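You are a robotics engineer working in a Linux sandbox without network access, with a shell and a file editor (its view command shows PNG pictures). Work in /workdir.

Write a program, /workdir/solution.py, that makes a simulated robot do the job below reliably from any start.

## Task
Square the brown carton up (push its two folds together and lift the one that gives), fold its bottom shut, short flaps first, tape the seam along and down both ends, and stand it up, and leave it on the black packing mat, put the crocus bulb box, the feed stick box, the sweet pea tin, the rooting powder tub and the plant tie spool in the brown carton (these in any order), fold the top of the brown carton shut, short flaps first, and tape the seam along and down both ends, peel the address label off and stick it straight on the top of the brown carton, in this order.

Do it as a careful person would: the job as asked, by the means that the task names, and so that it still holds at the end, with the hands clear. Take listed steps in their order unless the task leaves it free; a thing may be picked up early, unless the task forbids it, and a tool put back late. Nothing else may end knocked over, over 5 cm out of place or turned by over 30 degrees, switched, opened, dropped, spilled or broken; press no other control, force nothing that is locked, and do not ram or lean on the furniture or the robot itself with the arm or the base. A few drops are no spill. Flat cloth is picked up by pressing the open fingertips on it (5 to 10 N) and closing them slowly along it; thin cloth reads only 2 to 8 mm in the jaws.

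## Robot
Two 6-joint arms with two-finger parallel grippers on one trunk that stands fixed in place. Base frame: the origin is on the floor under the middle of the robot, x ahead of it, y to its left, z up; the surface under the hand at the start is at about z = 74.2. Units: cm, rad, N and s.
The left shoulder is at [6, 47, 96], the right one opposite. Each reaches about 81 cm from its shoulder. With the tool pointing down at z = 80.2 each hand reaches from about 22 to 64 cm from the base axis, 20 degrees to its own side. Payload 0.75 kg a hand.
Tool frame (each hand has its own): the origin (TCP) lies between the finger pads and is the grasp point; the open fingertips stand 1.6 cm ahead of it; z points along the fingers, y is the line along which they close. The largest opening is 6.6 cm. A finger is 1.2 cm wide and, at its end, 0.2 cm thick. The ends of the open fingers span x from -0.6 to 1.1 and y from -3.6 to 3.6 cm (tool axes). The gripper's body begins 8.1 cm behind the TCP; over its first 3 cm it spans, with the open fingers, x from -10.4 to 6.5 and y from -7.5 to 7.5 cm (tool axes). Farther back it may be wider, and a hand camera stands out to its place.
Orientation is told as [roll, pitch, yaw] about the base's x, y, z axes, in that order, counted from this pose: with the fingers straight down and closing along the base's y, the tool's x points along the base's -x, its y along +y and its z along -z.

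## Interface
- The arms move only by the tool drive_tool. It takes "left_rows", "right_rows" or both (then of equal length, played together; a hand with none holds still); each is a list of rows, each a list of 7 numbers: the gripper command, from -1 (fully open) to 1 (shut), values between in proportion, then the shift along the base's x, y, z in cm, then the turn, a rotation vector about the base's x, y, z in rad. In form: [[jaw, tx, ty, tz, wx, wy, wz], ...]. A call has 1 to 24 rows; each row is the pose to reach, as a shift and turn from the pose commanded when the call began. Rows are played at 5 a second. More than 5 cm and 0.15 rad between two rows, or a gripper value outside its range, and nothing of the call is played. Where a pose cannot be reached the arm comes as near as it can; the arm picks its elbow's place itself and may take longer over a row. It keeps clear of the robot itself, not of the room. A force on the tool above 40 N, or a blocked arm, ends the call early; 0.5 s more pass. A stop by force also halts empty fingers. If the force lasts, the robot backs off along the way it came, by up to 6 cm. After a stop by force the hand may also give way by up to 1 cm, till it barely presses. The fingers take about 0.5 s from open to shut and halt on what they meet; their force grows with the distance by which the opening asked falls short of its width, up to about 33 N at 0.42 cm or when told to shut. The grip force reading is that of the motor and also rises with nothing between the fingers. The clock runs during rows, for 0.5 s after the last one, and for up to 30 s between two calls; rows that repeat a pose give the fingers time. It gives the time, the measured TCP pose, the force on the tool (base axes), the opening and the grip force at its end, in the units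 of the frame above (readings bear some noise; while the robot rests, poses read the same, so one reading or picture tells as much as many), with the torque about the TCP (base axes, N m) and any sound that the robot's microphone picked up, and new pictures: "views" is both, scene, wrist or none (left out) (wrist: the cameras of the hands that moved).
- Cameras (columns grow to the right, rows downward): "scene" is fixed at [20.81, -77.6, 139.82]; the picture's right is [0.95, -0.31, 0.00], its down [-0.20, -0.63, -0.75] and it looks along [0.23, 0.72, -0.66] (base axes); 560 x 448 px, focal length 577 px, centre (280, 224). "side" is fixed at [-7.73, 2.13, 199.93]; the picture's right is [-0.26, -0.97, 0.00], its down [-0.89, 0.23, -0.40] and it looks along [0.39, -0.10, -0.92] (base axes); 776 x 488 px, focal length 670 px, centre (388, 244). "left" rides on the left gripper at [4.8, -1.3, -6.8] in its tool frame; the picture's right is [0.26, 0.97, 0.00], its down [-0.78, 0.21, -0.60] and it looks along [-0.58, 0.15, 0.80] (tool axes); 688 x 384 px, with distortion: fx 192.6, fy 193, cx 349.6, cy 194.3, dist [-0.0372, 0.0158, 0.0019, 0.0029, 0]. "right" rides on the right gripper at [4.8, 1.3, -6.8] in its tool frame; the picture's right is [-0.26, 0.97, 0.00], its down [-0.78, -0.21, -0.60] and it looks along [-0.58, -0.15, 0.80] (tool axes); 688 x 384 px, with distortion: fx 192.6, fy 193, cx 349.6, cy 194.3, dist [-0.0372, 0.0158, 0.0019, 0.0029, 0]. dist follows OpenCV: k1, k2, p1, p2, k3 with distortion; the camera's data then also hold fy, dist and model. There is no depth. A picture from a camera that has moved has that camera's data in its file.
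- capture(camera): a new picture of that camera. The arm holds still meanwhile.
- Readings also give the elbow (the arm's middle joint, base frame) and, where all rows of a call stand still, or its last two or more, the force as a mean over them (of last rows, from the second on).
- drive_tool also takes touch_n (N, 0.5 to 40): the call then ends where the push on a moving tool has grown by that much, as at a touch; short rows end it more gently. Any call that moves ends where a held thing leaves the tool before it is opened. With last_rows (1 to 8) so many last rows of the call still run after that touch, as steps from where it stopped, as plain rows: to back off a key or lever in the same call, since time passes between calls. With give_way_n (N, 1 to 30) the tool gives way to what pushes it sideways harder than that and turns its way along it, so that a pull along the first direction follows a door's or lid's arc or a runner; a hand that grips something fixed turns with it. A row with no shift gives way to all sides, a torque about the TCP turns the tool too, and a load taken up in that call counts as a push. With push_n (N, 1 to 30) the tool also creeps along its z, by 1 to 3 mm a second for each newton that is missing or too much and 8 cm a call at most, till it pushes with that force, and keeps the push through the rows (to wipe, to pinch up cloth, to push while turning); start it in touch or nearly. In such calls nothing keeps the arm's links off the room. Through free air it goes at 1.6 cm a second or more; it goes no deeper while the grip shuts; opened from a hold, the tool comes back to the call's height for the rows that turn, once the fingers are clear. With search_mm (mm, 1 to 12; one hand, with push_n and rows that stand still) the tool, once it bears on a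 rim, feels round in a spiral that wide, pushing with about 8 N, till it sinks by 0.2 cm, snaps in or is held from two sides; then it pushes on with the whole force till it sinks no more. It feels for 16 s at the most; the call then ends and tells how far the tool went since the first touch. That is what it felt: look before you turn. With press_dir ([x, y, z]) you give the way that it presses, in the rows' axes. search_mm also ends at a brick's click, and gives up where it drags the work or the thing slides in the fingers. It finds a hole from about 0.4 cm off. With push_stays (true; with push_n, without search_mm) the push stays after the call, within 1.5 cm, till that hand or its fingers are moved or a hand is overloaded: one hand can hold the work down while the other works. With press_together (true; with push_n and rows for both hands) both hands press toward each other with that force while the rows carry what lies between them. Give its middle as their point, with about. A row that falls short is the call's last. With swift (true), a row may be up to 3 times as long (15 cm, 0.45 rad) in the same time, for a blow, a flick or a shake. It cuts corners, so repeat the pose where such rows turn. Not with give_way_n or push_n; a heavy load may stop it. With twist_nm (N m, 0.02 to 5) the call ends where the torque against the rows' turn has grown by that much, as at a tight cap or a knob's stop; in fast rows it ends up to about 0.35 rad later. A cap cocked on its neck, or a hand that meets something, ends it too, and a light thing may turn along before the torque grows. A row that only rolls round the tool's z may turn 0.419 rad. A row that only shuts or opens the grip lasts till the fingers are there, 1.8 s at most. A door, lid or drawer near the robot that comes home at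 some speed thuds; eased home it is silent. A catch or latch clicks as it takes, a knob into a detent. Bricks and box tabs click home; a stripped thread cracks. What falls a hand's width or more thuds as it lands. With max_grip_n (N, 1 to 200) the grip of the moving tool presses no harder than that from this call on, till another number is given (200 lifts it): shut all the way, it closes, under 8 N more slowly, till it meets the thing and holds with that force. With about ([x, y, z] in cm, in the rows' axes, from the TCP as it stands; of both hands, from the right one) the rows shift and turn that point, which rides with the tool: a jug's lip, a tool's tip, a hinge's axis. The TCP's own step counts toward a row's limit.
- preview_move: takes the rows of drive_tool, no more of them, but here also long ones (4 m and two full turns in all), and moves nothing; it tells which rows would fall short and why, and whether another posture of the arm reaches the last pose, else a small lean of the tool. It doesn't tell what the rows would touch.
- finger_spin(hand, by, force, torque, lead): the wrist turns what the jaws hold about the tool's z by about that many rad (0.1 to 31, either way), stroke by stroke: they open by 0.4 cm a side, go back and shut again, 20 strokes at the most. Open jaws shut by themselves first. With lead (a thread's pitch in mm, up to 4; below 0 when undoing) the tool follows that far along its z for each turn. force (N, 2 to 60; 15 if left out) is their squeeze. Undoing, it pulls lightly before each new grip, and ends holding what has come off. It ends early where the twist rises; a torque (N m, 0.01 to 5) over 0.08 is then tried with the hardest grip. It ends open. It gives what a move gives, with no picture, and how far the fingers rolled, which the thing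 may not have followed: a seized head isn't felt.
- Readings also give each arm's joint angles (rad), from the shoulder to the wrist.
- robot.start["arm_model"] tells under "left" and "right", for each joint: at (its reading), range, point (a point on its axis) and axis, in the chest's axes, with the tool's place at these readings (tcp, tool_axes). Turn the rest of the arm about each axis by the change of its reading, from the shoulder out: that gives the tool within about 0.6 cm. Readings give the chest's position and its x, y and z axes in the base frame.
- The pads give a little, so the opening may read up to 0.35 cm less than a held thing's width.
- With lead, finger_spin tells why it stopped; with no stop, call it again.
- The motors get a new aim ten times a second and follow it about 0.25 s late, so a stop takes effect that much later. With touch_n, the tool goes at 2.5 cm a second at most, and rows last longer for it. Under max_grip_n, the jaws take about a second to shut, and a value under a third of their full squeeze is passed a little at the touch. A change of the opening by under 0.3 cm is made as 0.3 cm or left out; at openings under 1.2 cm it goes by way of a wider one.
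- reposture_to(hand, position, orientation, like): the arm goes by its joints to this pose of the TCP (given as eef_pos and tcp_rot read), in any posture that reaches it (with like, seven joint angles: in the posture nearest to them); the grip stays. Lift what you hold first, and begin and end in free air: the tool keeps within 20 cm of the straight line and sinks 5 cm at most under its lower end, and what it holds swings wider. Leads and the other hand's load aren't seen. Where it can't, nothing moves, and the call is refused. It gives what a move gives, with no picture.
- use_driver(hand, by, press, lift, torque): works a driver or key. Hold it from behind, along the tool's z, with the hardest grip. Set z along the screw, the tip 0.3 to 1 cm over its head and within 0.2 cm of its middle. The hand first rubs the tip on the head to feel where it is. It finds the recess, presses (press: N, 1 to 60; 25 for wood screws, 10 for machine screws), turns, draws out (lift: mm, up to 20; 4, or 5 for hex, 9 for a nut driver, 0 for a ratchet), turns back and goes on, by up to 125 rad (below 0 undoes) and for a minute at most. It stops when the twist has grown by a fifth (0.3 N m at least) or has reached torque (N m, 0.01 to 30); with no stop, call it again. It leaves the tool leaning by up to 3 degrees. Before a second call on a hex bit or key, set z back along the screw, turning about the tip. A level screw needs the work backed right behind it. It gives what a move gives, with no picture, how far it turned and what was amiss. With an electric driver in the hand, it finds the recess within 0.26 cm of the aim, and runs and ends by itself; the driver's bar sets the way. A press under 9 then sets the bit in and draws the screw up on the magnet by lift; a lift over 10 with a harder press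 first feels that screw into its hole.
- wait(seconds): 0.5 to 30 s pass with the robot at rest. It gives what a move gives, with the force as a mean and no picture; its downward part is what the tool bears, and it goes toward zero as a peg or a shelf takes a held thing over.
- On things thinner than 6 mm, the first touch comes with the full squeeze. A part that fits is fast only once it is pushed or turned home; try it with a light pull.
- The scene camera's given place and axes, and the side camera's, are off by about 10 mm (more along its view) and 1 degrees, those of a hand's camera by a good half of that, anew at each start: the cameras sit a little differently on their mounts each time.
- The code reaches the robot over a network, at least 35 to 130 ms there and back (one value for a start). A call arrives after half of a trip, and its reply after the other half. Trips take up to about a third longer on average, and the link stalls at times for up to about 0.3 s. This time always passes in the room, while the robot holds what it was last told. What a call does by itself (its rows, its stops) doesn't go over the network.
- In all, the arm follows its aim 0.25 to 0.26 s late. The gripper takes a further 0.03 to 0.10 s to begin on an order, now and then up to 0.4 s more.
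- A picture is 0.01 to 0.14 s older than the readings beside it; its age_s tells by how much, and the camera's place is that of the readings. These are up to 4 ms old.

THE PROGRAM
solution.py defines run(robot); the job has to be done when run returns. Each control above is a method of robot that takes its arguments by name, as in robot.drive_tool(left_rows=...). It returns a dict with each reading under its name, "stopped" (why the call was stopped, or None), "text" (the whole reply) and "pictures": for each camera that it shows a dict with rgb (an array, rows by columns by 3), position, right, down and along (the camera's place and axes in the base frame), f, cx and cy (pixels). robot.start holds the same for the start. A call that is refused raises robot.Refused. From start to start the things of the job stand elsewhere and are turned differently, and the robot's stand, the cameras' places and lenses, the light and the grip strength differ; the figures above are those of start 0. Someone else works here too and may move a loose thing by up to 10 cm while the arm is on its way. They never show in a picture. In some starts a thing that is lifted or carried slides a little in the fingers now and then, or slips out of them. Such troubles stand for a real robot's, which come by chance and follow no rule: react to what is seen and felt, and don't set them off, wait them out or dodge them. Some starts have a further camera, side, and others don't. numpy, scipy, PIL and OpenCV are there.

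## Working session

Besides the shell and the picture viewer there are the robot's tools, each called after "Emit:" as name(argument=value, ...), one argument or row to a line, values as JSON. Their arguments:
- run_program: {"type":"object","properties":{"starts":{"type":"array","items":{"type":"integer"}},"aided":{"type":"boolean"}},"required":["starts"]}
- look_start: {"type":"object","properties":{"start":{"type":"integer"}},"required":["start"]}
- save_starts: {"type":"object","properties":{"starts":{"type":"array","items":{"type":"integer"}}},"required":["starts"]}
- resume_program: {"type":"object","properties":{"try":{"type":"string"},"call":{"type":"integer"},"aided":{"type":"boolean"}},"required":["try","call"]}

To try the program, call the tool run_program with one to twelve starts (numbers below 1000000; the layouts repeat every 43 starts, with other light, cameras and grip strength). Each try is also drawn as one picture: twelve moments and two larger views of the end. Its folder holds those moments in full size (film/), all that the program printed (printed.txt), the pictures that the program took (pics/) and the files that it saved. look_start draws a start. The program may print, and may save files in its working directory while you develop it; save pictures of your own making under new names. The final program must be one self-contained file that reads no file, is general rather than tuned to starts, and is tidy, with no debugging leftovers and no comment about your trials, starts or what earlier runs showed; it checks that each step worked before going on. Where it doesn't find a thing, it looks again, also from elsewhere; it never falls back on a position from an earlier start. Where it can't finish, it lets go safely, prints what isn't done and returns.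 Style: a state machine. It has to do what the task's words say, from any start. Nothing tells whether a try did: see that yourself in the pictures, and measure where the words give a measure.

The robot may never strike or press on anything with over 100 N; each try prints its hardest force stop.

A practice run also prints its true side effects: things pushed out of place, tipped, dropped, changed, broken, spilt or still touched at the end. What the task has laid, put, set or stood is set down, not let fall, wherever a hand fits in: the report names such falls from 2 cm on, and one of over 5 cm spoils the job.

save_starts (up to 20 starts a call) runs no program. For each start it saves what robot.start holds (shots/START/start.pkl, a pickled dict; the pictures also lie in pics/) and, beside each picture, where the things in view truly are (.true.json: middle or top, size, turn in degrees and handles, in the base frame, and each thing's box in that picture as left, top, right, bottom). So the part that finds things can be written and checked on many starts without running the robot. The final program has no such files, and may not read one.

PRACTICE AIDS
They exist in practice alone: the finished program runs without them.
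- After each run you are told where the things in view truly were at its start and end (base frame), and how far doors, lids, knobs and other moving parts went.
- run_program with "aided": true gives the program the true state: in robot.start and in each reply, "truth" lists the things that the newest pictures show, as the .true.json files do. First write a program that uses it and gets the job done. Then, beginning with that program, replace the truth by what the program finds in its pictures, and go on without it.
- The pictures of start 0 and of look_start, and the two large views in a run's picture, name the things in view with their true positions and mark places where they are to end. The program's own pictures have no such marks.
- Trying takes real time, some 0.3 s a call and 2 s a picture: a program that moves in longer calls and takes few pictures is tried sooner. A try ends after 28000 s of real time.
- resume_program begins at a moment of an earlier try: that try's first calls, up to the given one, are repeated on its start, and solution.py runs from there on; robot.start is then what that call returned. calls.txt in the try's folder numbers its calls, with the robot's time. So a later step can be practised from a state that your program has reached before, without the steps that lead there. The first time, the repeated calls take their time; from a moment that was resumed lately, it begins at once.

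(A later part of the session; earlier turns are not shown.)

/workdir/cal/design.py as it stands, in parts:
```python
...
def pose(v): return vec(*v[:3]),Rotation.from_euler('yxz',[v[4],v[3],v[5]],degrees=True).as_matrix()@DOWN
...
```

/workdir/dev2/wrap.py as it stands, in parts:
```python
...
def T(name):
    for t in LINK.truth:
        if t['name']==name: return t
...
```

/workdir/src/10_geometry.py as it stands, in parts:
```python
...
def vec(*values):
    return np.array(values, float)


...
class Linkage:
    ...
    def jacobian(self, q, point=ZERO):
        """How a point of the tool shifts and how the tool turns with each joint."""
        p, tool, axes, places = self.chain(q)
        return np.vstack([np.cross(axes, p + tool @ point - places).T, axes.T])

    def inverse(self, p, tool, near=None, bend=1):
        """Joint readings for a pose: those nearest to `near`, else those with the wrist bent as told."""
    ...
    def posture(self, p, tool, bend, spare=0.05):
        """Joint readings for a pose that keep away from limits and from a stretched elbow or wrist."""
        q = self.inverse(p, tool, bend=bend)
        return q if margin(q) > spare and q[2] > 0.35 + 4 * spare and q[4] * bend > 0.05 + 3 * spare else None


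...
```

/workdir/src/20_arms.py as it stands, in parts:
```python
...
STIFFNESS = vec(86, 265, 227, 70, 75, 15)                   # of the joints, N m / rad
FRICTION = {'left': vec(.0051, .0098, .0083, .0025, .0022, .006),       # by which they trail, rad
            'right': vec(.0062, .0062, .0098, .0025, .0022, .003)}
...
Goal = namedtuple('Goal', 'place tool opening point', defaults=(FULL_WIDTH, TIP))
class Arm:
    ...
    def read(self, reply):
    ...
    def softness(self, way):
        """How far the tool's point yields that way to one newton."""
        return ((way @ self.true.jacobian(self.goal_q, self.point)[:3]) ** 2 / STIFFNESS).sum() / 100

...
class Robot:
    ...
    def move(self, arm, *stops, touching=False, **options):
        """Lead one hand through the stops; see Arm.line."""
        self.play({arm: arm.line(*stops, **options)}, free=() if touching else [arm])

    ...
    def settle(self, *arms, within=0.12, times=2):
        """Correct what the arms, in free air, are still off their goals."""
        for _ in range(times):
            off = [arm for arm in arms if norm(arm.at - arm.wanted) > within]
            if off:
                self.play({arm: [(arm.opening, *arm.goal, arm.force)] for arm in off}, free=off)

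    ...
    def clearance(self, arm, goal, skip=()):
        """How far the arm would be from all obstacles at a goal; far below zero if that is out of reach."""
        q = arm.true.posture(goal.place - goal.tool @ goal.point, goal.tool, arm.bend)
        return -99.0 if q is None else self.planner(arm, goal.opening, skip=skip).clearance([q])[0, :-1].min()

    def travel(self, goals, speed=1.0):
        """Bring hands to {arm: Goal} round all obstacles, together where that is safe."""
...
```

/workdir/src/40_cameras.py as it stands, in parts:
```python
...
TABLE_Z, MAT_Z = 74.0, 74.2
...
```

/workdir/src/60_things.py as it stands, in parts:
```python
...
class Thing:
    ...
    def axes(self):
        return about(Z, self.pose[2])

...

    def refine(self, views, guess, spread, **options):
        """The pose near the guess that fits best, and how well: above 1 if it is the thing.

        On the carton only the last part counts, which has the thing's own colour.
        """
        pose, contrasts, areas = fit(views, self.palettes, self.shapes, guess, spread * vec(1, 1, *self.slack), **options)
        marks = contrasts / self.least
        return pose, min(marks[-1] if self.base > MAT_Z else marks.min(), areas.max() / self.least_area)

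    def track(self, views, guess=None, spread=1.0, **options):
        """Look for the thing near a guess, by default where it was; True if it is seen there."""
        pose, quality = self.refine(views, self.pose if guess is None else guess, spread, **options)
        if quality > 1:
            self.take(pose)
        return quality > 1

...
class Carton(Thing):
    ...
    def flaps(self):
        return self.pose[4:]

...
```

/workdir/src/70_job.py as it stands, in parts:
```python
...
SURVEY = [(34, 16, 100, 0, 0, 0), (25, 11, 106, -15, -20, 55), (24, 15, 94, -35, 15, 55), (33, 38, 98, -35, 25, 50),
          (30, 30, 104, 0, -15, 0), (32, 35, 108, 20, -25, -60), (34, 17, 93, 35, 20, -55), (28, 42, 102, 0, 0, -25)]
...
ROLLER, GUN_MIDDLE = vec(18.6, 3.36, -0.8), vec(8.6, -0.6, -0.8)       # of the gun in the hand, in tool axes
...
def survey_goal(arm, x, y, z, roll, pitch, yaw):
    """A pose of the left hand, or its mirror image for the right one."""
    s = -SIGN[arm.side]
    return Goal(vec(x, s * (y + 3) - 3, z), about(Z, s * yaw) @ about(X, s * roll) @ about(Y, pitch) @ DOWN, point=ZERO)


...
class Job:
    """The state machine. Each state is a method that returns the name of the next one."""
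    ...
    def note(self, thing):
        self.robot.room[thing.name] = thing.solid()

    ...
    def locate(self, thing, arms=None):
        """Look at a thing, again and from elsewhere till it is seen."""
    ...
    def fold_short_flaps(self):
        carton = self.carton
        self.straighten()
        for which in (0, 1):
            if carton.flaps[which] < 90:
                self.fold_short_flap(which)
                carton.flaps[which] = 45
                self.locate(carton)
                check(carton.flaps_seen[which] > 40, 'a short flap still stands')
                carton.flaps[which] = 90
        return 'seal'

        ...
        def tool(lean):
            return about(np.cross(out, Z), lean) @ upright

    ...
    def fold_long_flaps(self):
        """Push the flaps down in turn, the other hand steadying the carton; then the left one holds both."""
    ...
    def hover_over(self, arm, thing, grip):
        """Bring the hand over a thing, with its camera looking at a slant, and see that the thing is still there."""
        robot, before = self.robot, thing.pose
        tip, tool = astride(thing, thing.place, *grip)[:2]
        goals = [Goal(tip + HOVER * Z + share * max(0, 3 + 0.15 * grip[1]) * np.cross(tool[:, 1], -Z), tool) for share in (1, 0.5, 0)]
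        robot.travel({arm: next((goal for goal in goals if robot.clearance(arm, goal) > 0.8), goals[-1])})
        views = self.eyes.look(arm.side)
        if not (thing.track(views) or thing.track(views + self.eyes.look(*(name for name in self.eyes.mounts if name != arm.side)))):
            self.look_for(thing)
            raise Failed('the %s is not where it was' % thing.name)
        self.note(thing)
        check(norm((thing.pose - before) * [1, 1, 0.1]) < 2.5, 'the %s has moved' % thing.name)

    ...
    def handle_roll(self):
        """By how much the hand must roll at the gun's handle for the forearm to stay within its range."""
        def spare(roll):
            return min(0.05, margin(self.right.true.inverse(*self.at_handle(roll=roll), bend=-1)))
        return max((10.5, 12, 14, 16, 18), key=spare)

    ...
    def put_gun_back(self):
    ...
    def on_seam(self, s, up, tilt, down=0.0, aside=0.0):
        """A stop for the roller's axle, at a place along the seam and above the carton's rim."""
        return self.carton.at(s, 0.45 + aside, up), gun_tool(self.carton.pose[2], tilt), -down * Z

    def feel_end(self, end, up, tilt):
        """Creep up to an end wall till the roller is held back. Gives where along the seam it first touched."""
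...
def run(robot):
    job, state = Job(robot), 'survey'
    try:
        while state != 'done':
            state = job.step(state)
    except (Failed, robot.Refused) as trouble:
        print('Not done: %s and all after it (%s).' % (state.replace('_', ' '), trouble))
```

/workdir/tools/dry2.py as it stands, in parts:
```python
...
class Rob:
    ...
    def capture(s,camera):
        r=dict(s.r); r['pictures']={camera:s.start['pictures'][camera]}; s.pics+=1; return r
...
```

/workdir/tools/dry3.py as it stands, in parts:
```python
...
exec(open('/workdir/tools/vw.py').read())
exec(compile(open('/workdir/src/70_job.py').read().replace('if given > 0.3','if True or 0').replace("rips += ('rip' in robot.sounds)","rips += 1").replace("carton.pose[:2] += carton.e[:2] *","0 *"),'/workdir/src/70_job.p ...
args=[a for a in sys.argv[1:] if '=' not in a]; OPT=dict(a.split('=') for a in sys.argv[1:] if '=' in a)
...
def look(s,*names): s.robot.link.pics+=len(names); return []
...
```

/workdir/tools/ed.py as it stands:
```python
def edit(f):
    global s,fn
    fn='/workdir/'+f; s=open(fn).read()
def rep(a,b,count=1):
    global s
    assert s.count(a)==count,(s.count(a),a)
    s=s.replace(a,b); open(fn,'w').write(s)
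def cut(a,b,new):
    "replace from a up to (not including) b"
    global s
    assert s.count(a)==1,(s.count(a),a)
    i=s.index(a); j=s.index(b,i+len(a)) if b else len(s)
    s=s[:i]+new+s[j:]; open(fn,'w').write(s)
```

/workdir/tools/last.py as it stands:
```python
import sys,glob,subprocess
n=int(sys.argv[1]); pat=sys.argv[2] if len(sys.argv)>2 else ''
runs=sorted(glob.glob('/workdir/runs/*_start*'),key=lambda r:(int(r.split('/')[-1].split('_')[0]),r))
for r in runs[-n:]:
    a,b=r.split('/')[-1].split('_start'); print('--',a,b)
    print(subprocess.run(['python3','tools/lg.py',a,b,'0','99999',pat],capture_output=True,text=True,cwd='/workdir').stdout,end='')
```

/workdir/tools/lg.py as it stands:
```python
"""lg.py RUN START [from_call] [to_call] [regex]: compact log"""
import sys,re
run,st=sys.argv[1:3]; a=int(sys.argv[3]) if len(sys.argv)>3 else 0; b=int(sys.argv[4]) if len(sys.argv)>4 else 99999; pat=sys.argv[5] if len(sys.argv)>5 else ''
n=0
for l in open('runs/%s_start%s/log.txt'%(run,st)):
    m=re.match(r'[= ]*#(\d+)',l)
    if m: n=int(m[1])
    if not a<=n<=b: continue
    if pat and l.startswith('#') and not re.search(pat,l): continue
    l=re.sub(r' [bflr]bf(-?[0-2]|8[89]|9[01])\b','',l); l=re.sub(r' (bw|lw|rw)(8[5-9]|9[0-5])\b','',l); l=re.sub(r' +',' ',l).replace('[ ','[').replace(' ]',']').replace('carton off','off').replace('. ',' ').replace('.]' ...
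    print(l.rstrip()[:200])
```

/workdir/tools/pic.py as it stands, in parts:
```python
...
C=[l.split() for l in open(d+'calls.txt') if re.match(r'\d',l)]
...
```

View /workdir/tmp/a.png

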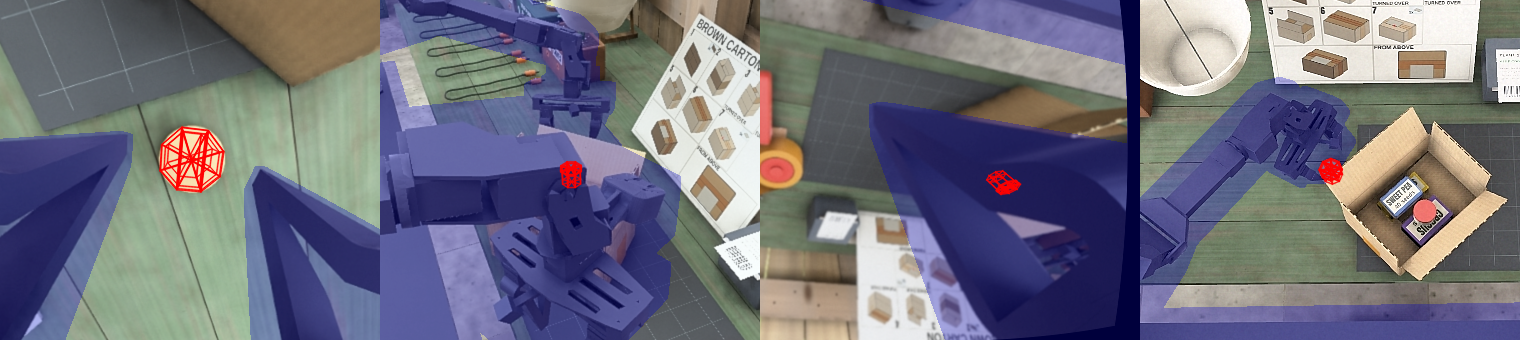

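```bash
cd /workdir && for s in 57 59 61 63 64; do echo "-- $s"; awk '/== .* seal/{p=1} /== .* put_gun_away/{p=0} p' runs/172_start$s/log.txt | sed -e 's/_\[.*//' -e 's/  */ /g' -e 's/MOVED brown carton by/M/' -e 's/in seal>//' -e 's/heard //' | grep -v 'see tape' | cut -c1-120 | tr '\n' ';' | cut -c1-2600; echo; done
```

```text
-- 57
== #161 t263 r352 seal;#174 see carton [ 39.8 -11.7 -44.2 -1.6 90. 90. 111.4 90. ] q1.3 moved 0.1 carton off [-0.4 -0.1 2.2];#lags 11.799999999999995 [-2 -2 -2 -2 -2 0 3 5]; #200 rip;seal: the tape does not stick to an end wall; #209 snap;#225 see carton [ 39.7 -11.3 -43.8 1. 90. 90. 55.2 57.5] q1.3 moved 0.5 carton off [-0.2 0.2 0.8];#238 see carton [ 39.9 -11.3 -44.2 0.1 90. 90. 112.7 90. ] q1.3 moved 1.7 carton off [-0.3 0. 1.2];#lags 12.099999999999996 [ 0 -1 -1 -1 -1 1 4]; #262 rip; #263 rip; #264 rip; #265 rip; #268 rrrip; #271 rip;#lags 12.699999999999998 [-1 -1 1 4 6]; #278 rip;seal: the tape does not stick to an end wall; #286 snap;#303 see carton [ 39.5 -11.4 -44.1 2. 90. 90. 97.5 85.5] q1.3 moved 0.5 carton off [-0.2 0.2 1.1];#316 see carton [ 40.1 -11.3 -43.5 0.1 90. 90. 112.3 90. ] q1.3 moved 2.1 carton off [-0.5 0.1 0.5];#lags 11.499999999999995 [ 0 0 0 -1 0 0 0 3 6];seal: the tape does not catch on an end wall;#368 see carton [ 39.7 -11.2 -43.4 1.8 90. 90. 97.2 85.7] q1.3 moved 0.2 carton off [-0.1 0.2 1.4];#381 see carton [ 40.2 -11.2 -43.1 0.2 90. 90. 112.8 90. ] q1.3 moved 1.9 carton off [-0.4 0. 1.1];#lags 11.799999999999995 [-2 -3 -3 -3 -2 -2 0 3]; #406 rip;seal: the tape does not stick to an end wall; #415 snap;#431 see carton [ 39.8 -11. -42.5 1.3 90. 90. 97. 84.7] q1.3 moved 0.3 carton off [-0.3 0.2 0.5];#444 see carton [ 40.1 -11. -42.4 0.4 90. 90. 112.2 90. ] q1.3 moved 1.8 carton off [-0.5 0.1 0.4];#lags 11.799999999999995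 [-1 -1 -2 -1 -2 0 3 5]; #469 rip;seal: the tape does not stick to an end wall; #478 snap;#494 see carton [ 39.8 -10.9 -42.1 1.3 90. 90. 97.1 83.8] q1.4 moved 0.3 carton off [-0.2 0.3 1.1];#507 see carton [ 40.2 -10.9 -42.2 0.5 90. 90. 112.2 90. ] q1.3 moved 1.8 carton off [-0.5 0.1 1.2];#lags 11.799999999999995 [ 0 -1 -1 0 -1 -1 2 5];seal: the tape does not catch on an end wall;Traceback Failed it did not work in 6 tries [('step', 2122)];end #554 t962 real 822;

-- 59
== #162 t263 r351 seal; #165 M [-0.6 -0.7 0. 0. 0. ] fold_long_flaps;#175 see carton [ 39. -11.7 -47.2 -3. 90. 90. 121.2 90. ] q1.6 moved 0.1 carton off [0.3 0.2 2.2];#lags 11.799999999999995 [0 1 0 1 1 1 4 7]; #199 rip; #200 rrip; #201 rrip; #202 rip; #205 rrrip; #208 rip;#lags 12.699999999999998 [-3 -3 -1 2 5]; #215 rip;seal: the tape does not stick to an end wall; #223 snap;#240 see carton [ 39. -11.7 -45.9 -0.7 90. 90. 97.3 102.6] q1.7 moved 0.8 carton off [0.4 0.4 0.9];#253 see carton [ 39.2 -11.7 -46.1 -1.7 90. 90. 120.2 90. ] q1.7 moved 1.7 carton off [0.3 0.4 1.1];#lags 12.099999999999996 [-1 -1 -1 -1 -1 1 4]; #277 rip; #278 rip; #279 rrip; #280 rip; #283 rrrip; #286 rip;#lags 12.699999999999998 [-2 -2 0 3 6]; #293 rip; #294 rip; #295 snap;== #584 t1012 r878 seal; #587 M [-0.7 -0.9 -0.1 2. 0. ] fold_long_flaps;#597 see carton [ 38.9 -10.7 -48.4 -3.1 90. 90. 146.1 90. ] q1.9 moved 0.3 carton off [0.2 0.4 0.4];#lags 11.799999999999995 [-1 -2 -1 -2 0 -1 2 5]; #622 rip; #623 rip; #624 rip; #625 rip; #628 rrrip; #631 rip;#lags 12.699999999999998 [-2 -3 -2 0 3]; #640 rip; #641 rip; #642 snap;

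-- 61
== #177 t298 r381 seal; #180 M [-1. 0.1 0. 1. 0. ] fold_long_flaps;#190 see carton [ 40.7 -11.7 -47.5 0.1 90. 90. 114.3 90. ] q1.7 moved 0.1 carton off [ 0.3 -0.2 0.5];#lags 12.099999999999996 [ 0 -1 0 0 0 2 5]; #212 rip; #213 rip; #214 rip; #215 rip; #218 rrrip; #221 rip;#lags 12.699999999999998 [-2 -2 1 4 7]; #228 rip; #229 rrip; #230 snap;== #518 t919 r829 seal; #521 M [-0.2 -0.9 -0.3 3. 0. ] fold_long_flaps;#531 see carton [ 40.3 -10.5 -49.4 -4.7 90. 90. 140.2 90. ] q1.8 moved 0.3 carton off [ 0.2 -0.2 0.4]; #540 MOVED red tape gun by [ 0.2 -0.9 0. -1. 0. ] take_gun>set_opening;#lags 12.399999999999997 [-4 -4 -4 -3 0 2]; #554 rip; #557 snap;seal: the tape does not stick to an end wall;#579 see carton [ 40.2 -10.4 -49.6 -3.6 90. 90. 52.1 57.4] q1.6 moved 0.8 carton off [ 0.4 -0.2 0.6];#592 see carton [ 40.3 -10.5 -49.8 -3.9 90. 90. 144.4 90. ] q1.8 moved 1.5 carton off [ 0.2 -0.2 0.8];#lags 12.099999999999996 [-1 -3 -3 -2 -1 2 5]; #616 rip; #617 rip; #620 snap;seal: the tape does not stick along the seam;#647 see carton [ 40.2 -10.3 -49.7 -3.3 90. 90. 57.8 56.6] q1.7 moved 0.5 carton off [ 0.3 -0.2 0.7];#660 see carton [ 40.3 -10.5 -49.7 -3.8 90. 90. 142.6 90. ] q1.8 moved 1.4 carton off [ 0.3 -0.1 -0.3];#lags 12.399999999999997 [-3 -3 -3 -3 -1 2]; #681 rip;seal: the tape does not stick to an end wall; #686 snap;#706 see carton [ 40.3 -10.4 -49.9 -3.4 90. 90. 57.5 56.7] q1.7 moved 0.6 carton off [ 0.4 -0.2 -0.1];#719 see carton [ 40.3 -10.5 -50.4 -3.8 90. 90. 141.3 90. ] q1.8 moved 1.6 carton off [ 0.2 -0.1 0.4];#lags 12.099999999999996 [-1 -2 -2 -1 -1 2 6]; #743 rip; #744 rip; #745 rip; #746 rip; #749 rrrip; #752 rip;#lags 12.699999999999998 [-2 1 3 6 8]; #759 rip; #760 rip; #761 snap;

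-- 63
== #163 t264 r346 seal; #166 M [-0.8 -0.9 0. 0. 0. ] fold_long_flaps;#176 see carton [ 38.1 -11.5 -42.5 -0.1 90. 90. 106.6 90. ] q1.7 moved 0.3 carton off [0.4 0.2 0.5];#lags 11.499999999999995 [1 1 1 1 0 1 1 4 7]; #202 rip; #203 rip; #204 rip; #205 rip; #208 rrrip; #210 rip;#lags 12.399999999999997 [-1 -1 -1 -1 1 4]; #219 rip; #220 rip; #221 snap;== #571 t970 r851 seal; #574 M [-0.4 -1.2 0. 1. 0. ] fold_long_flaps;#584 see carton [ 39.6 -10.6 -47.7 -4.8 90. 90. 139.5 90. ] q1.8 moved 0.3 carton off [0.4 0.2 0.7];#lags 12.099999999999996 [-4 -4 -3 -3 -3 0 2]; #606 rip; #607 rip; #612 snap;seal: the tape does not stick along the seam;#637 see carton [ 39.5 -10.4 -47.6 -3.3 90. 90. 52.6 57.4] q1.7 moved 0.5 carton off [0.6 0.1 0.6];#650 see carton [ 39.6 -10.6 -47.6 -4. 90. 90. 142.7 90. ] q1.8 moved 1.5 carton off [0.4 0.2 0.6];#lags 11.799999999999995 [-3 -3 -3 -3 -3 -2 1 4]; #675 rip; #676 rip; #677 rip; #678 rip; #681 rrrip; #684 rip;#lags 12.699999999999998 [-4 -1 1 4 6];seal: the tape does not catch on an end wall; #698 snap;#718 see carton [ 39.5 -10.4 -47.6 -3.2 90. 90. 109. 102.1] q1.7 moved 0.5 carton off [0.6 0.1 0.6];#731 see carton [ 39.6 -10.7 -47.2 -4. 90. 90. 139.5 90. ] q1.8 moved 1.8 carton off [0.3 0.3 0.2];#lags 11.799999999999995 [ 0 -1 -1 -1 0 0 1 4]; #755 rip; #756 rip; #757 rrip; #758 rip; #761 rrrip; #764 rip;#lags 12.699999999999998 [-3 -2 0 3 5]; #771 rip; #772 rip; #773 snap;

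-- 64
== #195 t295 r381 seal;#208 see carton [ 37.1 -11.2 -43.1 -0.1 90. 90. 116.2 90. ] q1.7 moved 0.3 carton off [ 0.1 -0. 1.1];#lags 11.499999999999995 [-2 -2 -2 -2 -2 0 -1 2 5]; #232 rip; #233 rip; #234 rrip; #235 rip; #238 rrrip; #241 rip;#lags 12.699999999999998 [-1 -2 1 4 7]; #248 rip; #249 rrip; #250 snap;== #585 t976 r850 seal; #588 M [ 0. -1. -0.1 4. 0. ] fold_long_flaps;#598 see carton [ 37.5 -11. -47.2 -3.6 90. 90. 137.2 90. ] q1.8 moved 0.5 carton off [0. 0.1 0.2]; #611 M [-2.8 1.6 0. -8. 0. ] tape_seam>travel;seal: the roller finds no end wall; #634 STOP stopped in row 9 (right hand): the held thing left the tool; the commanded pose is now the measured one;#649 see carton [ 35.4 -9.8 -54.3 -2.6 90. 90. 49.9 57. ] q1.7 moved 2.4 carton off [ 0.5 0. -0.7]; #651 M [ 2. 0. 0. 10. 0.] straighten>slide_carton;#656 see carton [ 36.4 -8.9 -44.9 -3.1 90. 90. 53.4 57.3] q1.7 moved 0.1 carton off [ 0.4 -0. -0.1];#669 see carton [ 36.5 -8.9 -45.5 -4. 90. 90. 142. 90. ] q1.8 moved 1.6 carton off [ 0.3 -0.1 0.5];seal: the tape gun is not to be seen;#699 see carton [ 36.4 -8.9 -45. -3. 90. 90. 53.1 57.9] q1.7 moved 0.1 carton off [ 0.4 -0.1 -0. ];#712 see carton [ 36.5 -8.9 -45.4 -4.1 90. 90. 143.7 90. ] q1.8 moved 1.6 carton off [ 0.4 -0. 0.4];seal: the tape gun is not to be seen;#742 see carton [ 36.4 -8.9 -45.1 -2.9 90. 90. 52.9 57.8] q1.7 moved 0.0 carton off [0.4 0. 0.1];#755 see carton [ 36.5 -8.8 -45.9 -4.1 90. 90. 142.4 90. ] q1.8 moved 1.7 carton off [ 0.3 -0. 0.9];seal: the tape gun is not to be seen;#785 see carton [ 36.4 -8.8 -45.2 -2.8 90. 90. 53.1 57.7] q1.7 moved 0.1 carton off [0.4 0. 0.2];#798 see carton [ 36.5 -8.9 -45.9 -4. 90. 90. 139.6 90. ] q1.8 moved 1.8 carton off [ 0.4 0. -0.1];seal: the tape gun is not to be seen;#828 see carton [ 36.5 -8.9 -45.3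 -3.2 90. 90. 53.1 57.9] q1.7 moved 0.0 carton off [ 0.4 0. -0.7];#841 see carton [ 36.5 -8.8 -46. -4. 90. 90. 141.4 90. ] q1.8 moved 1.6 carton off [ 0.4 -0. -0. ];seal: the tape gun is not to be seen;Traceback Failed it did not work in 6 tries [('step', 2122)];end #866 t1471 real 1254;
```

```bash
cd /workdir && cat > tmp/e.py <<'EOF'
exec(open('tools/ed.py').read()); edit('src/70_job.py')
rep("carton.flaps_seen[which] > 40","carton.flaps_seen[which] > 22")
rep("""        if not (thing.track(views) or thing.track(views + self.eyes.look(*(name for name in self.eyes.mounts if name != arm.side)))):
""","""        others = [name for name in self.eyes.mounts if name != arm.side]
        if not (thing.track(views) or thing.track(views + self.eyes.look(*others), judge=max)):
""")
edit('src/60_things.py')
rep("def refine(self, views, guess, spread, **options):","def refine(self, views, guess, spread, judge=min, **options):")
rep("""        On the carton only the last part counts, which has the thing's own colour.
""","""        `judge` picks the part that counts; on the carton that is the last, which has the thing's own colour.
""")
rep("marks[-1] if self.base > MAT_Z else marks.min()","marks[-1] if self.base > MAT_Z else judge(marks)")
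EOF
python3 tmp/e.py; cat >> tmp/look.py <<'EOF'
def in_hand():
    LINK.capture(camera='right'); g=T('red tape gun'); R=JOB.right
    if not g: return '-'
    h=(vec(*g['handles'][0])-R.p)@R.tool; c=(vec(*g['centre'])-R.p)@R.tool; d=c-h
    return 'h%s c%s lean %.1f w%.2f'%(h,c,np.degrees((d[2]-0.23)/9.35),R.width)
_tg=Job.take_gun
def take_gun(self):
    _tg(self); print('#%d inhand'%LINK.n,in_hand(),'roll',self.handle_roll())
Job.take_gun=take_gun
EOF
./mk -r 172 seal FIRST=x_seal SIDE=1 tmp/look.py; echo; ./mk -r 172 seal:1 FIRST=x_seal SIDE=1 tmp/look.py
cat > /tmp/p.py <<'EOF'
import re
s=open('/workdir/mk').read()
s=s.replace("""        hits=[n for n,v in S.items() if v[0]==name or str(n)==name]
        if len(hits)>int(k or 0): n=hits[int(k or 0)]; res[S[n][1]]=S[n][2]; print(run[5:],n,end='; ')""","""        hits=[n for n,v in S.items() if v[0]==name or str(n)==name]
        for n in (hits if k=='*' else hits[int(k or 0):int(k or 0)+1]): res[S[n][1]]=S[n][2]; print(run[5:],n,end='; ')""")
open('/workdir/mk','w').write(s)
EOF
python3 /tmp/p.py; echo; ./mk -r 172 'seal:*' FIRST=x_seal SIDE=1 tmp/look.py
```

```text
172_start45 211; 172_start49 145; 172_start51 146; 172_start55 169; 172_start57 161; 172_start59 162; 172_start60 152; 172_start61 177; 172_start62 162; 172_start63 163; 172_start64 195; 172_start65 171; 
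172_start49 488; 172_start51 496; 172_start55 516; 172_start59 584; 172_start61 518; 172_start63 571; 172_start64 585; 172_start65 515; 
172_start45 211; 172_start49 145; 172_start49 488; 172_start51 146; 172_start51 496; 172_start55 169; 172_start55 516; 172_start57 161; 172_start59 162; 172_start59 584; 172_start60 152; 172_start61 177; 172_start61 518; 172_start62 162; 172_start63 163; 172_start63 571; 172_start64 195; 172_start64 585; 172_start65 171; 172_start65 515; 
```

Emit:
resume_program(
  try="172_start57",
  call=161,
  aided=true,
)

```text
start 57: the program ran to its end; ended at 348 s after 59 calls; force stops 0; side effects: sw gun is still touched; picture: runs/173_start57/film.png
truly, at the start (base frame, cm): brown carton middle [43.5, -9.5, 74.4], turned -90.0 degrees; black packing mat top [43.5, -17.0, 74.2], turned 90.0 degrees; crocus bulb box middle [32.5, 18.8, 76.0], turned -115.0 degrees; brown carton inside top [39.0, -9.5, 82.0], turned -90.0 degrees; feed stick box middle [45.0, 12.5, 75.2], turned -87.0 degrees; sweet pea tin middle [53.0, 8.1, 75.2], turned -117.0 degrees; rooting powder tub middle [64.0, -10.7, 76.0], turned -69.0 degrees; plant tie spool middle [61.9, 14.8, 76.0], turned -19.0 degrees; address label middle [66.5, -27.0, 81.5], turned -90.0 degrees; brown carton left bottom flap middle [35.0, -6.0, 75.0], turned to 0.0 degrees (shut 90.0, open 0.0); brown carton left wall middle [43.5, -6.0, 75.0], turned to 2.0 degrees (shut 90.0, open 0.0); brown carton front bottom flap middle [34.6, -9.5, 74.4], turned to 0.0 degrees (shut 90.0, open 0.0); brown carton back bottom flap middle [34.6, -24.5, 75.3], turned to 0.0 degrees (shut 90.0, open 0.0); brown carton back wall middle [43.5, -24.5, 75.3], turned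 to 178.0 degrees (shut 90.0, open 0.0); brown carton right bottom flap middle [35.0, -28.0, 74.6], turned to -0.0 degrees (shut 90.0, open 0.0); brown carton left top flap middle [52.0, -6.0, 75.0], turned to 0.0 degrees (shut 90.0, open 0.0)
truly, at the end (base frame, cm): brown carton middle [44.7, -5.5, 86.8], turned 138.0 degrees; crocus bulb box middle [33.7, 29.2, 76.0], turned -32.0 degrees; brown carton inside top [39.6, -11.3, 91.3], turned 138.0 degrees; feed stick box middle [45.0, 12.5, 75.2], turned -87.0 degrees; sweet pea tin middle [53.0, 8.1, 75.2], turned -117.0 degrees; rooting powder tub middle [55.1, 19.7, 76.0], turned -6.0 degrees; plant tie spool middle [61.9, 14.8, 76.0], turned -19.0 degrees; address label middle [66.5, -27.0, 81.5], turned -90.0 degrees; red tape gun middle [61.5, -30.6, 112.6], turned 82.0 degrees; brown carton right wall middle [31.0, -3.6, 86.8], turned to 87.4 degrees (shut 90.0, open 0.0); brown carton right bottom flap middle [33.7, -6.2, 91.3], turned to 93.8 degrees (shut 90.0, open 0.0); brown carton front bottom flap middle [42.7, -7.8, 94.2], turned to 53.3 degrees (shut 90.0, open 0.0); brown carton back bottom flap middle [36.0, -14.3, 94.2], turned to 53.3 degrees (shut 90.0, open 0.0); brown carton right top flap middle [31.0, -3.6, 78.4], turned to -0.0 degrees (shut 90.0, open 0.0); brown carton back wall middle [34.0, -16.5, 86.8], turned to 92.6 degrees (shut 90.0, open 0.0); brown carton left bottom flap middle [44.9, -15.8, 91.4], turned to 91.6 degrees (shut 90.0, open 0.0)
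truly, parts that move: brown carton left bottom flap turns from 90 (shut) to 0 (open) degrees: 0 at the start, 0 to 158.9 on the way, 91.6 at the end; brown carton left wall turns from 90 (shut) to 0 (open) degrees: 2 at the start, 2 to 135 on the way, 87.6 at the end; brown carton front bottom flap turns from 90 (shut) to 0 (open) degrees: 0 at the start, 0 to 90.4 on the way, 53.3 at the end; brown carton back bottom flap turns from 90 (shut) to 0 (open) degrees: 0 at the start, -2.2 to 90.5 on the way, 53.3 at the end; brown carton back wall turns from 90 (shut) to 0 (open) degrees: 178 at the start, 45 to 178 on the way, 92.6 at the end; brown carton right bottom flap turns from 90 (shut) to 0 (open) degrees: -0 at the start, -0 to 157.3 on the way, 93.8 at the end; brown carton left top flap turns from 90 (shut) to 0 (open) degrees: 0 at the start, 0 to 0 on the way, 0 at the end; brown carton right wall turns from 90 (shut) to 0 (open) degrees: 2 at the start, 2 to 135 on the way, 87.4 at the end
13:29:16 FAILED the tape does not catch on an end wall
 end #220 t348 real 62
```

Emit:
resume_program(
  try="172_start61",
  call=518,
  aided=true,
)

```text
start 61: the program ran to its end; ended at 1043 s after 67 calls; force stops 0; side effects: sw gun is still touched; picture: runs/174_start61/film.png
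truly, at the start (base frame, cm): brown carton middle [37.6, -15.1, 74.4], turned -87.0 degrees; black packing mat top [43.5, -17.0, 74.2], turned 90.0 degrees; crocus bulb box middle [37.7, 21.1, 76.0], turned -90.0 degrees; brown carton inside top [33.1, -15.3, 82.0], turned -87.0 degrees; feed stick box middle [53.8, 15.9, 75.2], turned -87.0 degrees; sweet pea tin middle [33.1, 8.0, 75.2], turned 76.0 degrees; rooting powder tub middle [62.7, 11.5, 76.0], turned -163.0 degrees; plant tie spool middle [60.3, -6.4, 76.1], turned 158.0 degrees; address label middle [69.7, -31.1, 81.5], turned -91.0 degrees; brown carton back wall middle [38.4, -30.1, 75.3], turned to 178.0 degrees (shut 90.0, open 0.0); brown carton back bottom flap middle [29.5, -30.5, 75.3], turned to 0.0 degrees (shut 90.0, open 0.0); brown carton front bottom flap middle [28.7, -15.6, 74.4], turned to 0.0 degrees (shut 90.0, open 0.0); brown carton left wall middle [37.4, -11.6, 75.0], turned to 2.0 degrees (shut 90.0, open 0.0); brown carton left bottom flap middle [28.9, -12.1, 75.0], turned to 0.0 degrees (shut 90.0, open 0.0); brown carton back top flap middle [47.3, -29.6, 75.3], turned to 0.0 degrees (shut 90.0, open 0.0); brown carton front top flap middle [46.4, -14.6, 74.4], turned to 0.0 degrees (shut 90.0, open 0.0)
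truly, at the end (base frame, cm): brown carton middle [34.5, -15.7, 79.4], turned 131.0 degrees; address label middle [69.7, -31.1, 81.5], turned -91.0 degrees; red tape gun middle [59.1, -32.6, 104.9], turned 119.0 degrees; brown carton right wall middle [32.8, -2.0, 79.4], turned to 87.5 degrees (shut 90.0, open 0.0); brown carton right top flap middle [35.4, -4.8, 83.9], turned to 92.7 degrees (shut 90.0, open 0.0); brown carton back top flap middle [42.8, -7.7, 84.5], turned to 90.4 degrees (shut 90.0, open 0.0); brown carton front top flap middle [37.4, -13.2, 84.5], turned to 90.3 degrees (shut 90.0, open 0.0); brown carton back wall middle [45.7, -5.2, 79.4], turned to 92.5 degrees (shut 90.0, open 0.0); brown carton left top flap middle [44.8, -16.1, 83.8], turned to 94.7 degrees (shut 90.0, open 0.0); brown carton left wall middle [47.4, -18.9, 79.4], turned to 87.5 degrees (shut 90.0, open 0.0); label feeder middle [72.3, -31.2, 77.7], turned -91.0 degrees; hanging planter middle [62.0, 31.0, 121.1], turned 90.0 degrees
truly, parts that move: brown carton back wall turns from 90 (shut) to 0 (open) degrees: 178 at the start, 45.1 to 178 on the way, 92.5 at the end; brown carton back bottom flap turns from 90 (shut) to 0 (open) degrees: 0 at the start, -2.8 to 90.5 on the way, 90 at the end; brown carton front bottom flap turns from 90 (shut) to 0 (open) degrees: 0 at the start, -0.1 to 90.4 on the way, 90 at the end; brown carton left wall turns from 90 (shut) to 0 (open) degrees: 2 at the start, 2 to 134.9 on the way, 87.5 at the end; brown carton left bottom flap turns from 90 (shut) to 0 (open) degrees: 0 at the start, 0 to 156.7 on the way, 89.7 at the end; brown carton back top flap turns from 90 (shut) to 0 (open) degrees: 0 at the start, -71.3 to 90.4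 on the way, 90.4 at the end; brown carton front top flap turns from 90 (shut) to 0 (open) degrees: 0 at the start, -70 to 90.4 on the way, 90.3 at the end; brown carton left top flap turns from 90 (shut) to 0 (open) degrees: 0 at the start, -0.8 to 159 on the way, 94.7 at the end
13:37:52 end #585 t1043 real 104
```

```bash
cd /workdir && python3 tools/last.py 2 'rel|lag|heard|FAIL|tilt|inhand|see tape'
```

```text
-- 173 57
== #161 t264 r0 x_seal
 #164 MOVED brown carton by [-0.7 -0.6 0 1 0] in seal>fold_long_flaps
#178 see tape gun [62 -50.7 4] q1.7 moved 0.0 None
#186 inhand h[-4.9 0.4 -0.1] c[4.4 -1.4 0.2] lean 0.4 w2.20 roll 10.5
#187 tilt -30 67 l[0 0.1 0.5] F[0 2 19] w6.6 r[-0.3 0 -0.8] F[0 1 -8] w2.2 _[44.5 -5.8 86.8] y138 t90 rbf93 rtf0
#lags 11.799999999999995 [-1 -1 -2 -1 -1 -2 1 4]
#201 [13.4 0.2 -3.2] rel [13.7 1.5 -3.8 -27.8 -4.2] F [-5 -6 -3] w2.20 off [-0.3 -0.1 1.6]
#203 [13.3 -1 -3.1] rel [13.8 0.8 -4 -27.1 -6] F [-4 -5 -2] w2.20 off [-0.3 -0.1 1.6]
#205 [13.3 1.5 -3.2] rel [13.6 3.5 -4 -27.5 -6.4] F [-5 -6 -3] w2.20 off [-0.3 -0.1 1.6]
#207 [13.4 0.2 -3.1] rel [13.8 3 -4.2 -27 -8.5] F [-5 -6 -2] w2.20 off [-0.3 -0.1 1.6]
#209 [13.3 -1.1 -3.2] rel [13.6 2 -4.4 -27 -9.4] F [-5 -6 -2] w2.20 off [-0.3 -0.1 1.6]
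#211 [13.2 1.7 -3.1] rel [13.8 5 -4.6 -26.2 -10.2] F [-5 -6 -3] w2.20 off [-0.3 -0.1 1.6]
FAILED the tape does not catch on an end wall
end #220 t348 real 62
-- 174 61
== #518 t920 r0 x_seal
 #521 MOVED brown carton by [-0.7 -0.6 0 0 0] in seal>fold_long_flaps
#535 see tape gun [60 -52.2 9.1] q1.7 moved 0.6 None
#541 inhand h[-4.5 -0.2 -1.2] c[4.8 -1.9 -0.9] lean 0.3 w2.10 roll 10.5
#542 tilt -30 61 l[-0.2 0.3 0.2] F[-1 2 15] w6.6 r[-0.2 0 -0.7] F[0 0 -9] w2.1 _[34.5 -15.7 79.4] y131 t90 btf90 ftf90 ltf94 rtf92
#lags 12.099999999999996 [-2 -2 -2 -2 -1 1 5]
 #554 heard rip
#555 [13.3 0.3 -3.1] rel [13.6 0 -3.5 -29.4 -1.1] F [-3 -5 -1] w2.10 off [-0.2 -0.1 0.3]
 #556 heard rip
#557 [12.7 0.3 0.5] rel [13.1 0.1 -0.1 -28.4 -1.2] F [-5 -6 -2] w2.10 off [-0.2 -0.1 0.3]
 #558 heard rip
 #559 heard rip
#560 [3.4 0.2 1.5] rel [3.7 -0.3 1.2 -4.7 0] F [2 4 4] w2.07 off [-0.2 -0.1 0.3]
 #563 heard rrrip
#564 [-9.1 0.4 1.4] rel [-8.3 -0.1 1.2 24.8 0.5] F [5 -4 4] w2.07 off [-0.2 -0.1 0.3]
 #567 heard rip
#568 [-14.9 0.4 -0.8] rel [-14.1 0 -0.6 60.7 0.2] F [5 -5 0] w2.07 off [-0.2 -0.1 0.3]
#lags 12.699999999999998 [-2 0 3 6 8]
 #575 heard rip
#576 [-13.1 0.5 -0.7] rel [-13.6 0 -1.1 59 0.2] F [6 -5 -2] w2.10 off [0.7 -0.1 0.3]
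 #577 heard rrip
#578 [-12.4 0.5 -3.7] rel [-13.1 0.1 -4.4 58.1 0.3] F [7 -4 -1] w2.13 off [0.7 -0.1 0.3]
 #579 heard snap
end #585 t1043 real 104
```

```bash
cd /workdir && cat > tools/ld.py <<'EOF'
import sys,glob,pickle,zlib,base64,types
src=''.join(open(f).read() for f in sorted(glob.glob('/workdir/src/*.py')))
m=types.ModuleType('solmod'); sys.modules['solmod']=m; exec(src,m.__dict__); globals().update({k:v for k,v in m.__dict__.items() if not k.startswith('__')})
np.set_printoptions(suppress=True,linewidth=200,precision=1)
def jobs(run,state):
    for r in sorted(glob.glob('/workdir/runs/%s*'%run)):
        S=pickle.load(open(r+'/states.pkl','rb'))
        for n,v in S.items():
            if v[0]==state: yield r.split('/')[-1],n,pickle.loads(zlib.decompress(base64.b64decode(v[2])))[2]
EOF
cat > tmp/t.py <<'EOF'
exec(open('tools/ld.py').read())
for name,n,J in jobs('172','put_gun_away'):
    R=J.right; robot=J.robot; o=[]
    robot.left.goal_q=robot.left.posture(*[survey_goal(robot.left,*SURVEY[-1]).place,survey_goal(robot.left,*SURVEY[-1]).tool])
    for t in range(-25,-75,-5):
        g=Goal(*J.on_seam(15,-4.2,t)[:2],0,ROLLER)
        o.append('%5.1f'%min(9,robot.clearance(R,g,['carton'])))
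    print(name[4:],n,J.carton.pose[:3],J.carton.rim,*o)
q=R.true.posture(g.place-g.tool@g.point,g.tool,-1); print(q)
for t in range(-25,-75,-10):
    g=Goal(*J.on_seam(15,-4.2,t)[:2],0,ROLLER); print(t,np.round(R.true.inverse(g.place-g.tool@g.point,g.tool,bend=-1),2).tolist())
EOF
python3 tmp/t.py; grep -n 'LIMITS\|RANGE' src/10_geometry.py | head
```

```text
start45 267 [ 40.4 -11.1 -46.9] 91.8   8.0   7.1   6.1   5.2   4.2   3.2   2.3   1.4   0.6  -0.1
start49 203 [ 36.2 -14.  -45.1] 91.8   6.7   6.1   5.1   4.1   3.1   2.1   1.1   0.1  -1.0  -2.0
start49 543 [ 37.4 -13.9 -49.6] 84.6   0.1  -0.9  -1.8  -2.8  -3.8  -4.7  -5.3  -5.3  -5.3  -5.3
start51 208 [ 38.7 -10.9 -45.9] 91.8   8.5   7.8   7.1   6.3   5.6   4.8   4.1   3.4   2.8   2.2
start51 555 [ 39.4 -10.  -48.4] 84.6   2.9   2.4   2.0   1.6   1.4   1.2   1.2   0.5  -0.6  -1.6
start55 224 [ 39.2 -10.5 -45.5] 91.8   6.0   5.6   5.0   4.1   3.1   2.1   1.1   0.0  -1.0  -2.0
start55 571 [ 40.  -10.4 -49.2] 84.6  -0.2  -1.1  -2.1  -3.1  -4.1  -5.1  -6.1  -6.2  -6.2  -6.2
start59 296 [ 38.7 -11.1 -46.1] 91.8   5.8   5.4   5.1   4.7   4.4   4.0   3.3   2.5   1.8   1.2
start59 643 [ 38.9  -9.7 -48.4] 84.6   0.9   0.4   0.0  -0.3  -0.6  -0.7  -0.7  -0.7  -0.7  -1.6
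start60 208 [ 39.1 -12.4 -44.1] 91.8   7.4   6.4   5.5   4.5   3.5   2.4   1.4   0.4  -0.6  -1.4
start61 231 [ 40.2 -11.2 -47.5] 91.8   8.6   7.7   6.7   5.8   4.8   3.9   3.0   2.1   1.4   0.8
start61 762 [ 40.  -10.2 -50.4] 84.6   3.1   3.1   2.4   1.7   1.2   0.8   0.6   0.5  -0.6  -1.6
start62 217 [ 37.2 -14.4 -46.3] 91.8   6.3   6.0   5.1   4.1   3.1   2.1   1.1   0.0  -1.0  -2.0
start63 222 [ 37.5 -10.9 -42.5] 91.8   7.8   6.8   5.9   4.9   3.9   2.9   1.9   1.0   0.1  -0.7
start63 774 [ 39.  -10.  -47.2] 84.6   1.5   0.7  -0.2  -1.0  -1.7  -2.3  -2.5  -2.6  -2.6  -2.5
start64 251 [ 36.2 -10.5 -43.1] 91.8   6.4   6.0   5.7   5.3   4.5   3.8   3.0   2.2   1.5   0.8
start65 230 [ 39.8 -11.2 -41.6] 91.8   8.0   7.0   6.0   5.0   4.0   3.0   2.0   1.1   0.2  -0.5
start65 574 [ 40.8 -10.5 -48.2] 84.6   2.6   1.7   0.8   0.0  -0.6  -1.1  -1.3  -1.4  -1.4  -1.6
[-0.   0.9  1.7 -0.9 -1.1  1.6]
-25 [0.16, 0.47, 2.01, -0.63, -0.93, 0.79]
-35 [0.1, 0.55, 1.94, -0.7, -0.95, 1.0]
-45 [0.06, 0.64, 1.87, -0.76, -0.98, 1.19]
-55 [0.02, 0.74, 1.8, -0.81, -1.01, 1.37]
-65 [-0.0, 0.83, 1.74, -0.84, -1.04, 1.54]
104:JOINT_RANGE = np.array([[-3.054, 3.054], [-1.815, 1.222], [0.035, 3.107],
167:    return -1.0 if q is None else min((q - JOINT_RANGE[:, 0]).min(), (JOINT_RANGE[:, 1] - q).min())
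```

```bash
cd /workdir && cat > tmp/t.py <<'EOF'
exec(open('tools/ld.py').read())
np.set_printoptions(precision=2)
for name,n,J in list(jobs('172_start61','put_gun_away')):
    R=J.right
    for s,up,t in ((13,-3,-20),(13,-3,-30),(13,-3,-50),(0,1.8,0),(-13,-2,64)):
        g=Goal(*J.on_seam(s,up,t)[:2],0,ROLLER); q=R.true.inverse(g.place-g.tool@g.point,g.tool,bend=-1)
        A=J.carton.axes.T@R.true.jacobian(q,ROLLER)[:3]; C=A@np.diag(1/STIFFNESS/100)@A.T; K=np.linalg.inv(C)
        print(J.carton.rim,s,t,'C e:',C[0],'C z:',C[2],'Cnn',C[1,1].round(2),'K e:',K[0]/K[0,0],'friction play',np.abs(A)@FRICTION['right'],'A n',A[1].round(0),'A e',A[0].round(0))
EOF
python3 tmp/t.py; python3 tools/pic.py 2>&1 | tail -3; ls runs/173_start57/pics | tail -30 | grep png | tr '\n' ' '
```

```text
91.8 13 -20 C e: [ 0.49 -0.06 -0.09] C z: [-0.09  0.12  0.27] Cnn 0.09 K e: [1.   0.63 0.04] friction play [0.57 0.46 0.76] A n [ 10.  -6. -31.  11. -11.   2.] A e [-50.  -4. -18.   0.   8. -16.]
91.8 13 -30 C e: [ 0.46 -0.05 -0.1 ] C z: [-0.1   0.11  0.3 ] Cnn 0.08 K e: [1.   0.4  0.17] friction play [0.59 0.43 0.73] A n [ 10.  -6. -29.  13.  -8.   2.] A e [-50.  -4. -19.   3.   9. -14.]
91.8 13 -50 C e: [ 0.39 -0.03 -0.07] C z: [-0.07  0.1   0.36] Cnn 0.08 K e: [1.   0.18 0.15] friction play [0.6  0.38 0.67] A n [ 10.  -6. -25.  16.  -1.   2.] A e [-50.  -5. -20.   8.  10.  -9.]
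91.8 0 0 C e: [ 0.53  0.01 -0.03] C z: [-0.03  0.12  0.24] Cnn 0.09 K e: [ 1.   -0.74  0.48] friction play [0.42 0.4  0.81] A n [ -3.  -2. -33.  -0. -18.   2.] A e [-50.   0.   2.  -7.  -7. -19.]
91.8 -13 64 C e: [0.42 0.04 0.09] C z: [0.09 0.05 0.34] Cnn 0.09 K e: [ 1.   -0.39 -0.2 ] friction play [0.62 0.37 0.66] A n [-16.  -4. -19. -15.   3.   2.] A e [-50.   5.  21.   7. -13. -11.]
84.6 13 -20 C e: [ 0.49 -0.02 -0.07] C z: [-0.07  0.14  0.25] Cnn 0.12 K e: [ 1.   -0.33  0.45] friction play [0.58 0.55 0.71] A n [  6. -13. -37.  10. -14.   2.] A e [-50.  -6. -17.   6.   4. -16.]
84.6 13 -30 C e: [ 0.46 -0.01 -0.08] C z: [-0.08  0.13  0.28] Cnn 0.11 K e: [ 1.   -0.47  0.49] friction play [0.61 0.52 0.69] A n [  6. -13. -35.  13. -12.   2.] A e [-50.  -7. -19.   8.   5. -14.]
84.6 13 -50 C e: [ 0.4   0.01 -0.06] C z: [-0.06  0.11  0.34] Cnn 0.09 K e: [ 1.   -0.45  0.32] friction play [0.64 0.46 0.63] A n [  6. -12. -30.  16.  -5.   2.] A e [-50.  -8. -21.  12.   6.  -9.]
84.6 0 0 C e: [ 0.53  0.02 -0.04] C z: [-0.04  0.14  0.23] Cnn 0.12 K e: [ 1.   -1.28  0.94] friction play [0.46 0.52 0.78] A n [ -7.  -9. -38.  -1. -18.   2.] A e [-50.   2.   7.  -1.  -7. -19.]
84.6 -13 64 C e: [0.43 0.05 0.07] C z: [0.07 0.05 0.34] Cnn 0.11 K e: [ 1.   -0.44 -0.14] friction play [0.68 0.42 0.64] A n [-20.  -9. -20. -16.   2.   2.] A e [-50.  10.  23.   9. -12. -11.]
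    run,st,cam=sys.argv[1:4]; P=np.array(list(map(float,sys.argv[4:7]))); H=float(sys.argv[7]); px=int(sys.argv[8]); cols=int(sys.argv[9]); calls=list(map(int,sys.argv[10:]))
    ^^^^^^^^^^
ValueError: not enough values to unpack (expected 3, got 0)
189_side.png 201_scene.png 202_right.png 203_left.png 204_side.png 208_right.png 218_right.png 233_scene.png 235_scene.png 237_scene.png 239_scene.png 241_scene.png 243_scene.png 250_scene.png 252_left.png 
```

```bash
cd /workdir && cat > tmp/x8.py <<'EOF'
def ih():
    LINK.capture(camera='right'); g=T('red tape gun'); R=JOB.right
    if not g: return '-'
    h=(vec(*g['handles'][0])-R.p)@R.tool; c=(vec(*g['centre'])-R.p)@R.tool; d=c-h
    return '%.1f/%.1f'%(np.degrees((d[2]-0.23)/9.35),h[2])
def x_press(self):
    robot,right,carton=self.robot,self.right,self.carton
    self.fold_long_flaps(); carton.flaps[2]=70; self.locate(carton,[right]); carton.flaps[2]=90; self.note(carton)
    for mode,tilt,dz in VAR:
        _ah=Job.at_handle
        Job.at_handle=lambda s,up=0.0,ahead=0.0,roll=None:(lambda r:(r[0]+dz*Z,r[1]))(_ah(s,up,ahead,roll))
        try:
            try: _tg(self)
            except Failed as e: print('# ',e)
            o=['w%.2f'%right.width,ih()]
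            robot.travel({right: Goal(*self.on_seam(15, -4, tilt)[:2], 0, ROLLER)}); robot.settle(right); o.append(ih())
            wall=self.feel_end(1,-3.1,tilt); o.append(ih()); give=right.softness(carton.e)
            for k in range(2):
                robot.sounds=''
                def stop(f,up=-3.1):
                    if mode=='pos' or f<0: return self.on_seam(wall-give*f,up,tilt)
                    p,t,_=self.on_seam(wall,up,tilt); return p,t,-f*carton.e
                robot.move(right,*[stop(f) for f in (-1.5,0,2,4.3,4.3,4.3)],touching=True); o.append('| '+ih()+('R' if 'rip' in robot.sounds else ''))
                o.append(str((right.at-right.wanted)@carton.axes))
                robot.move(right,stop(0),stop(-1.5),touching=True); o.append(ih())
            print('# res',mode,tilt,dz,*o)
            robot.move(right,self.on_seam(22,2,tilt)); self.put_gun_back()
        finally: Job.at_handle=_ah
    return 'done'
VAR=[('pos',-30,0),('force',-30,0),('force',-50,0),('pos',-30,-0.4),('force',-30,-0.4),('force',-30,-0.8)]
EOF
./mk -r 172 'seal:*' FIRST=x_press SIDE=1 QUIET=1 tmp/look.py tmp/x8.py > /dev/null
```

```text
(no output)
```

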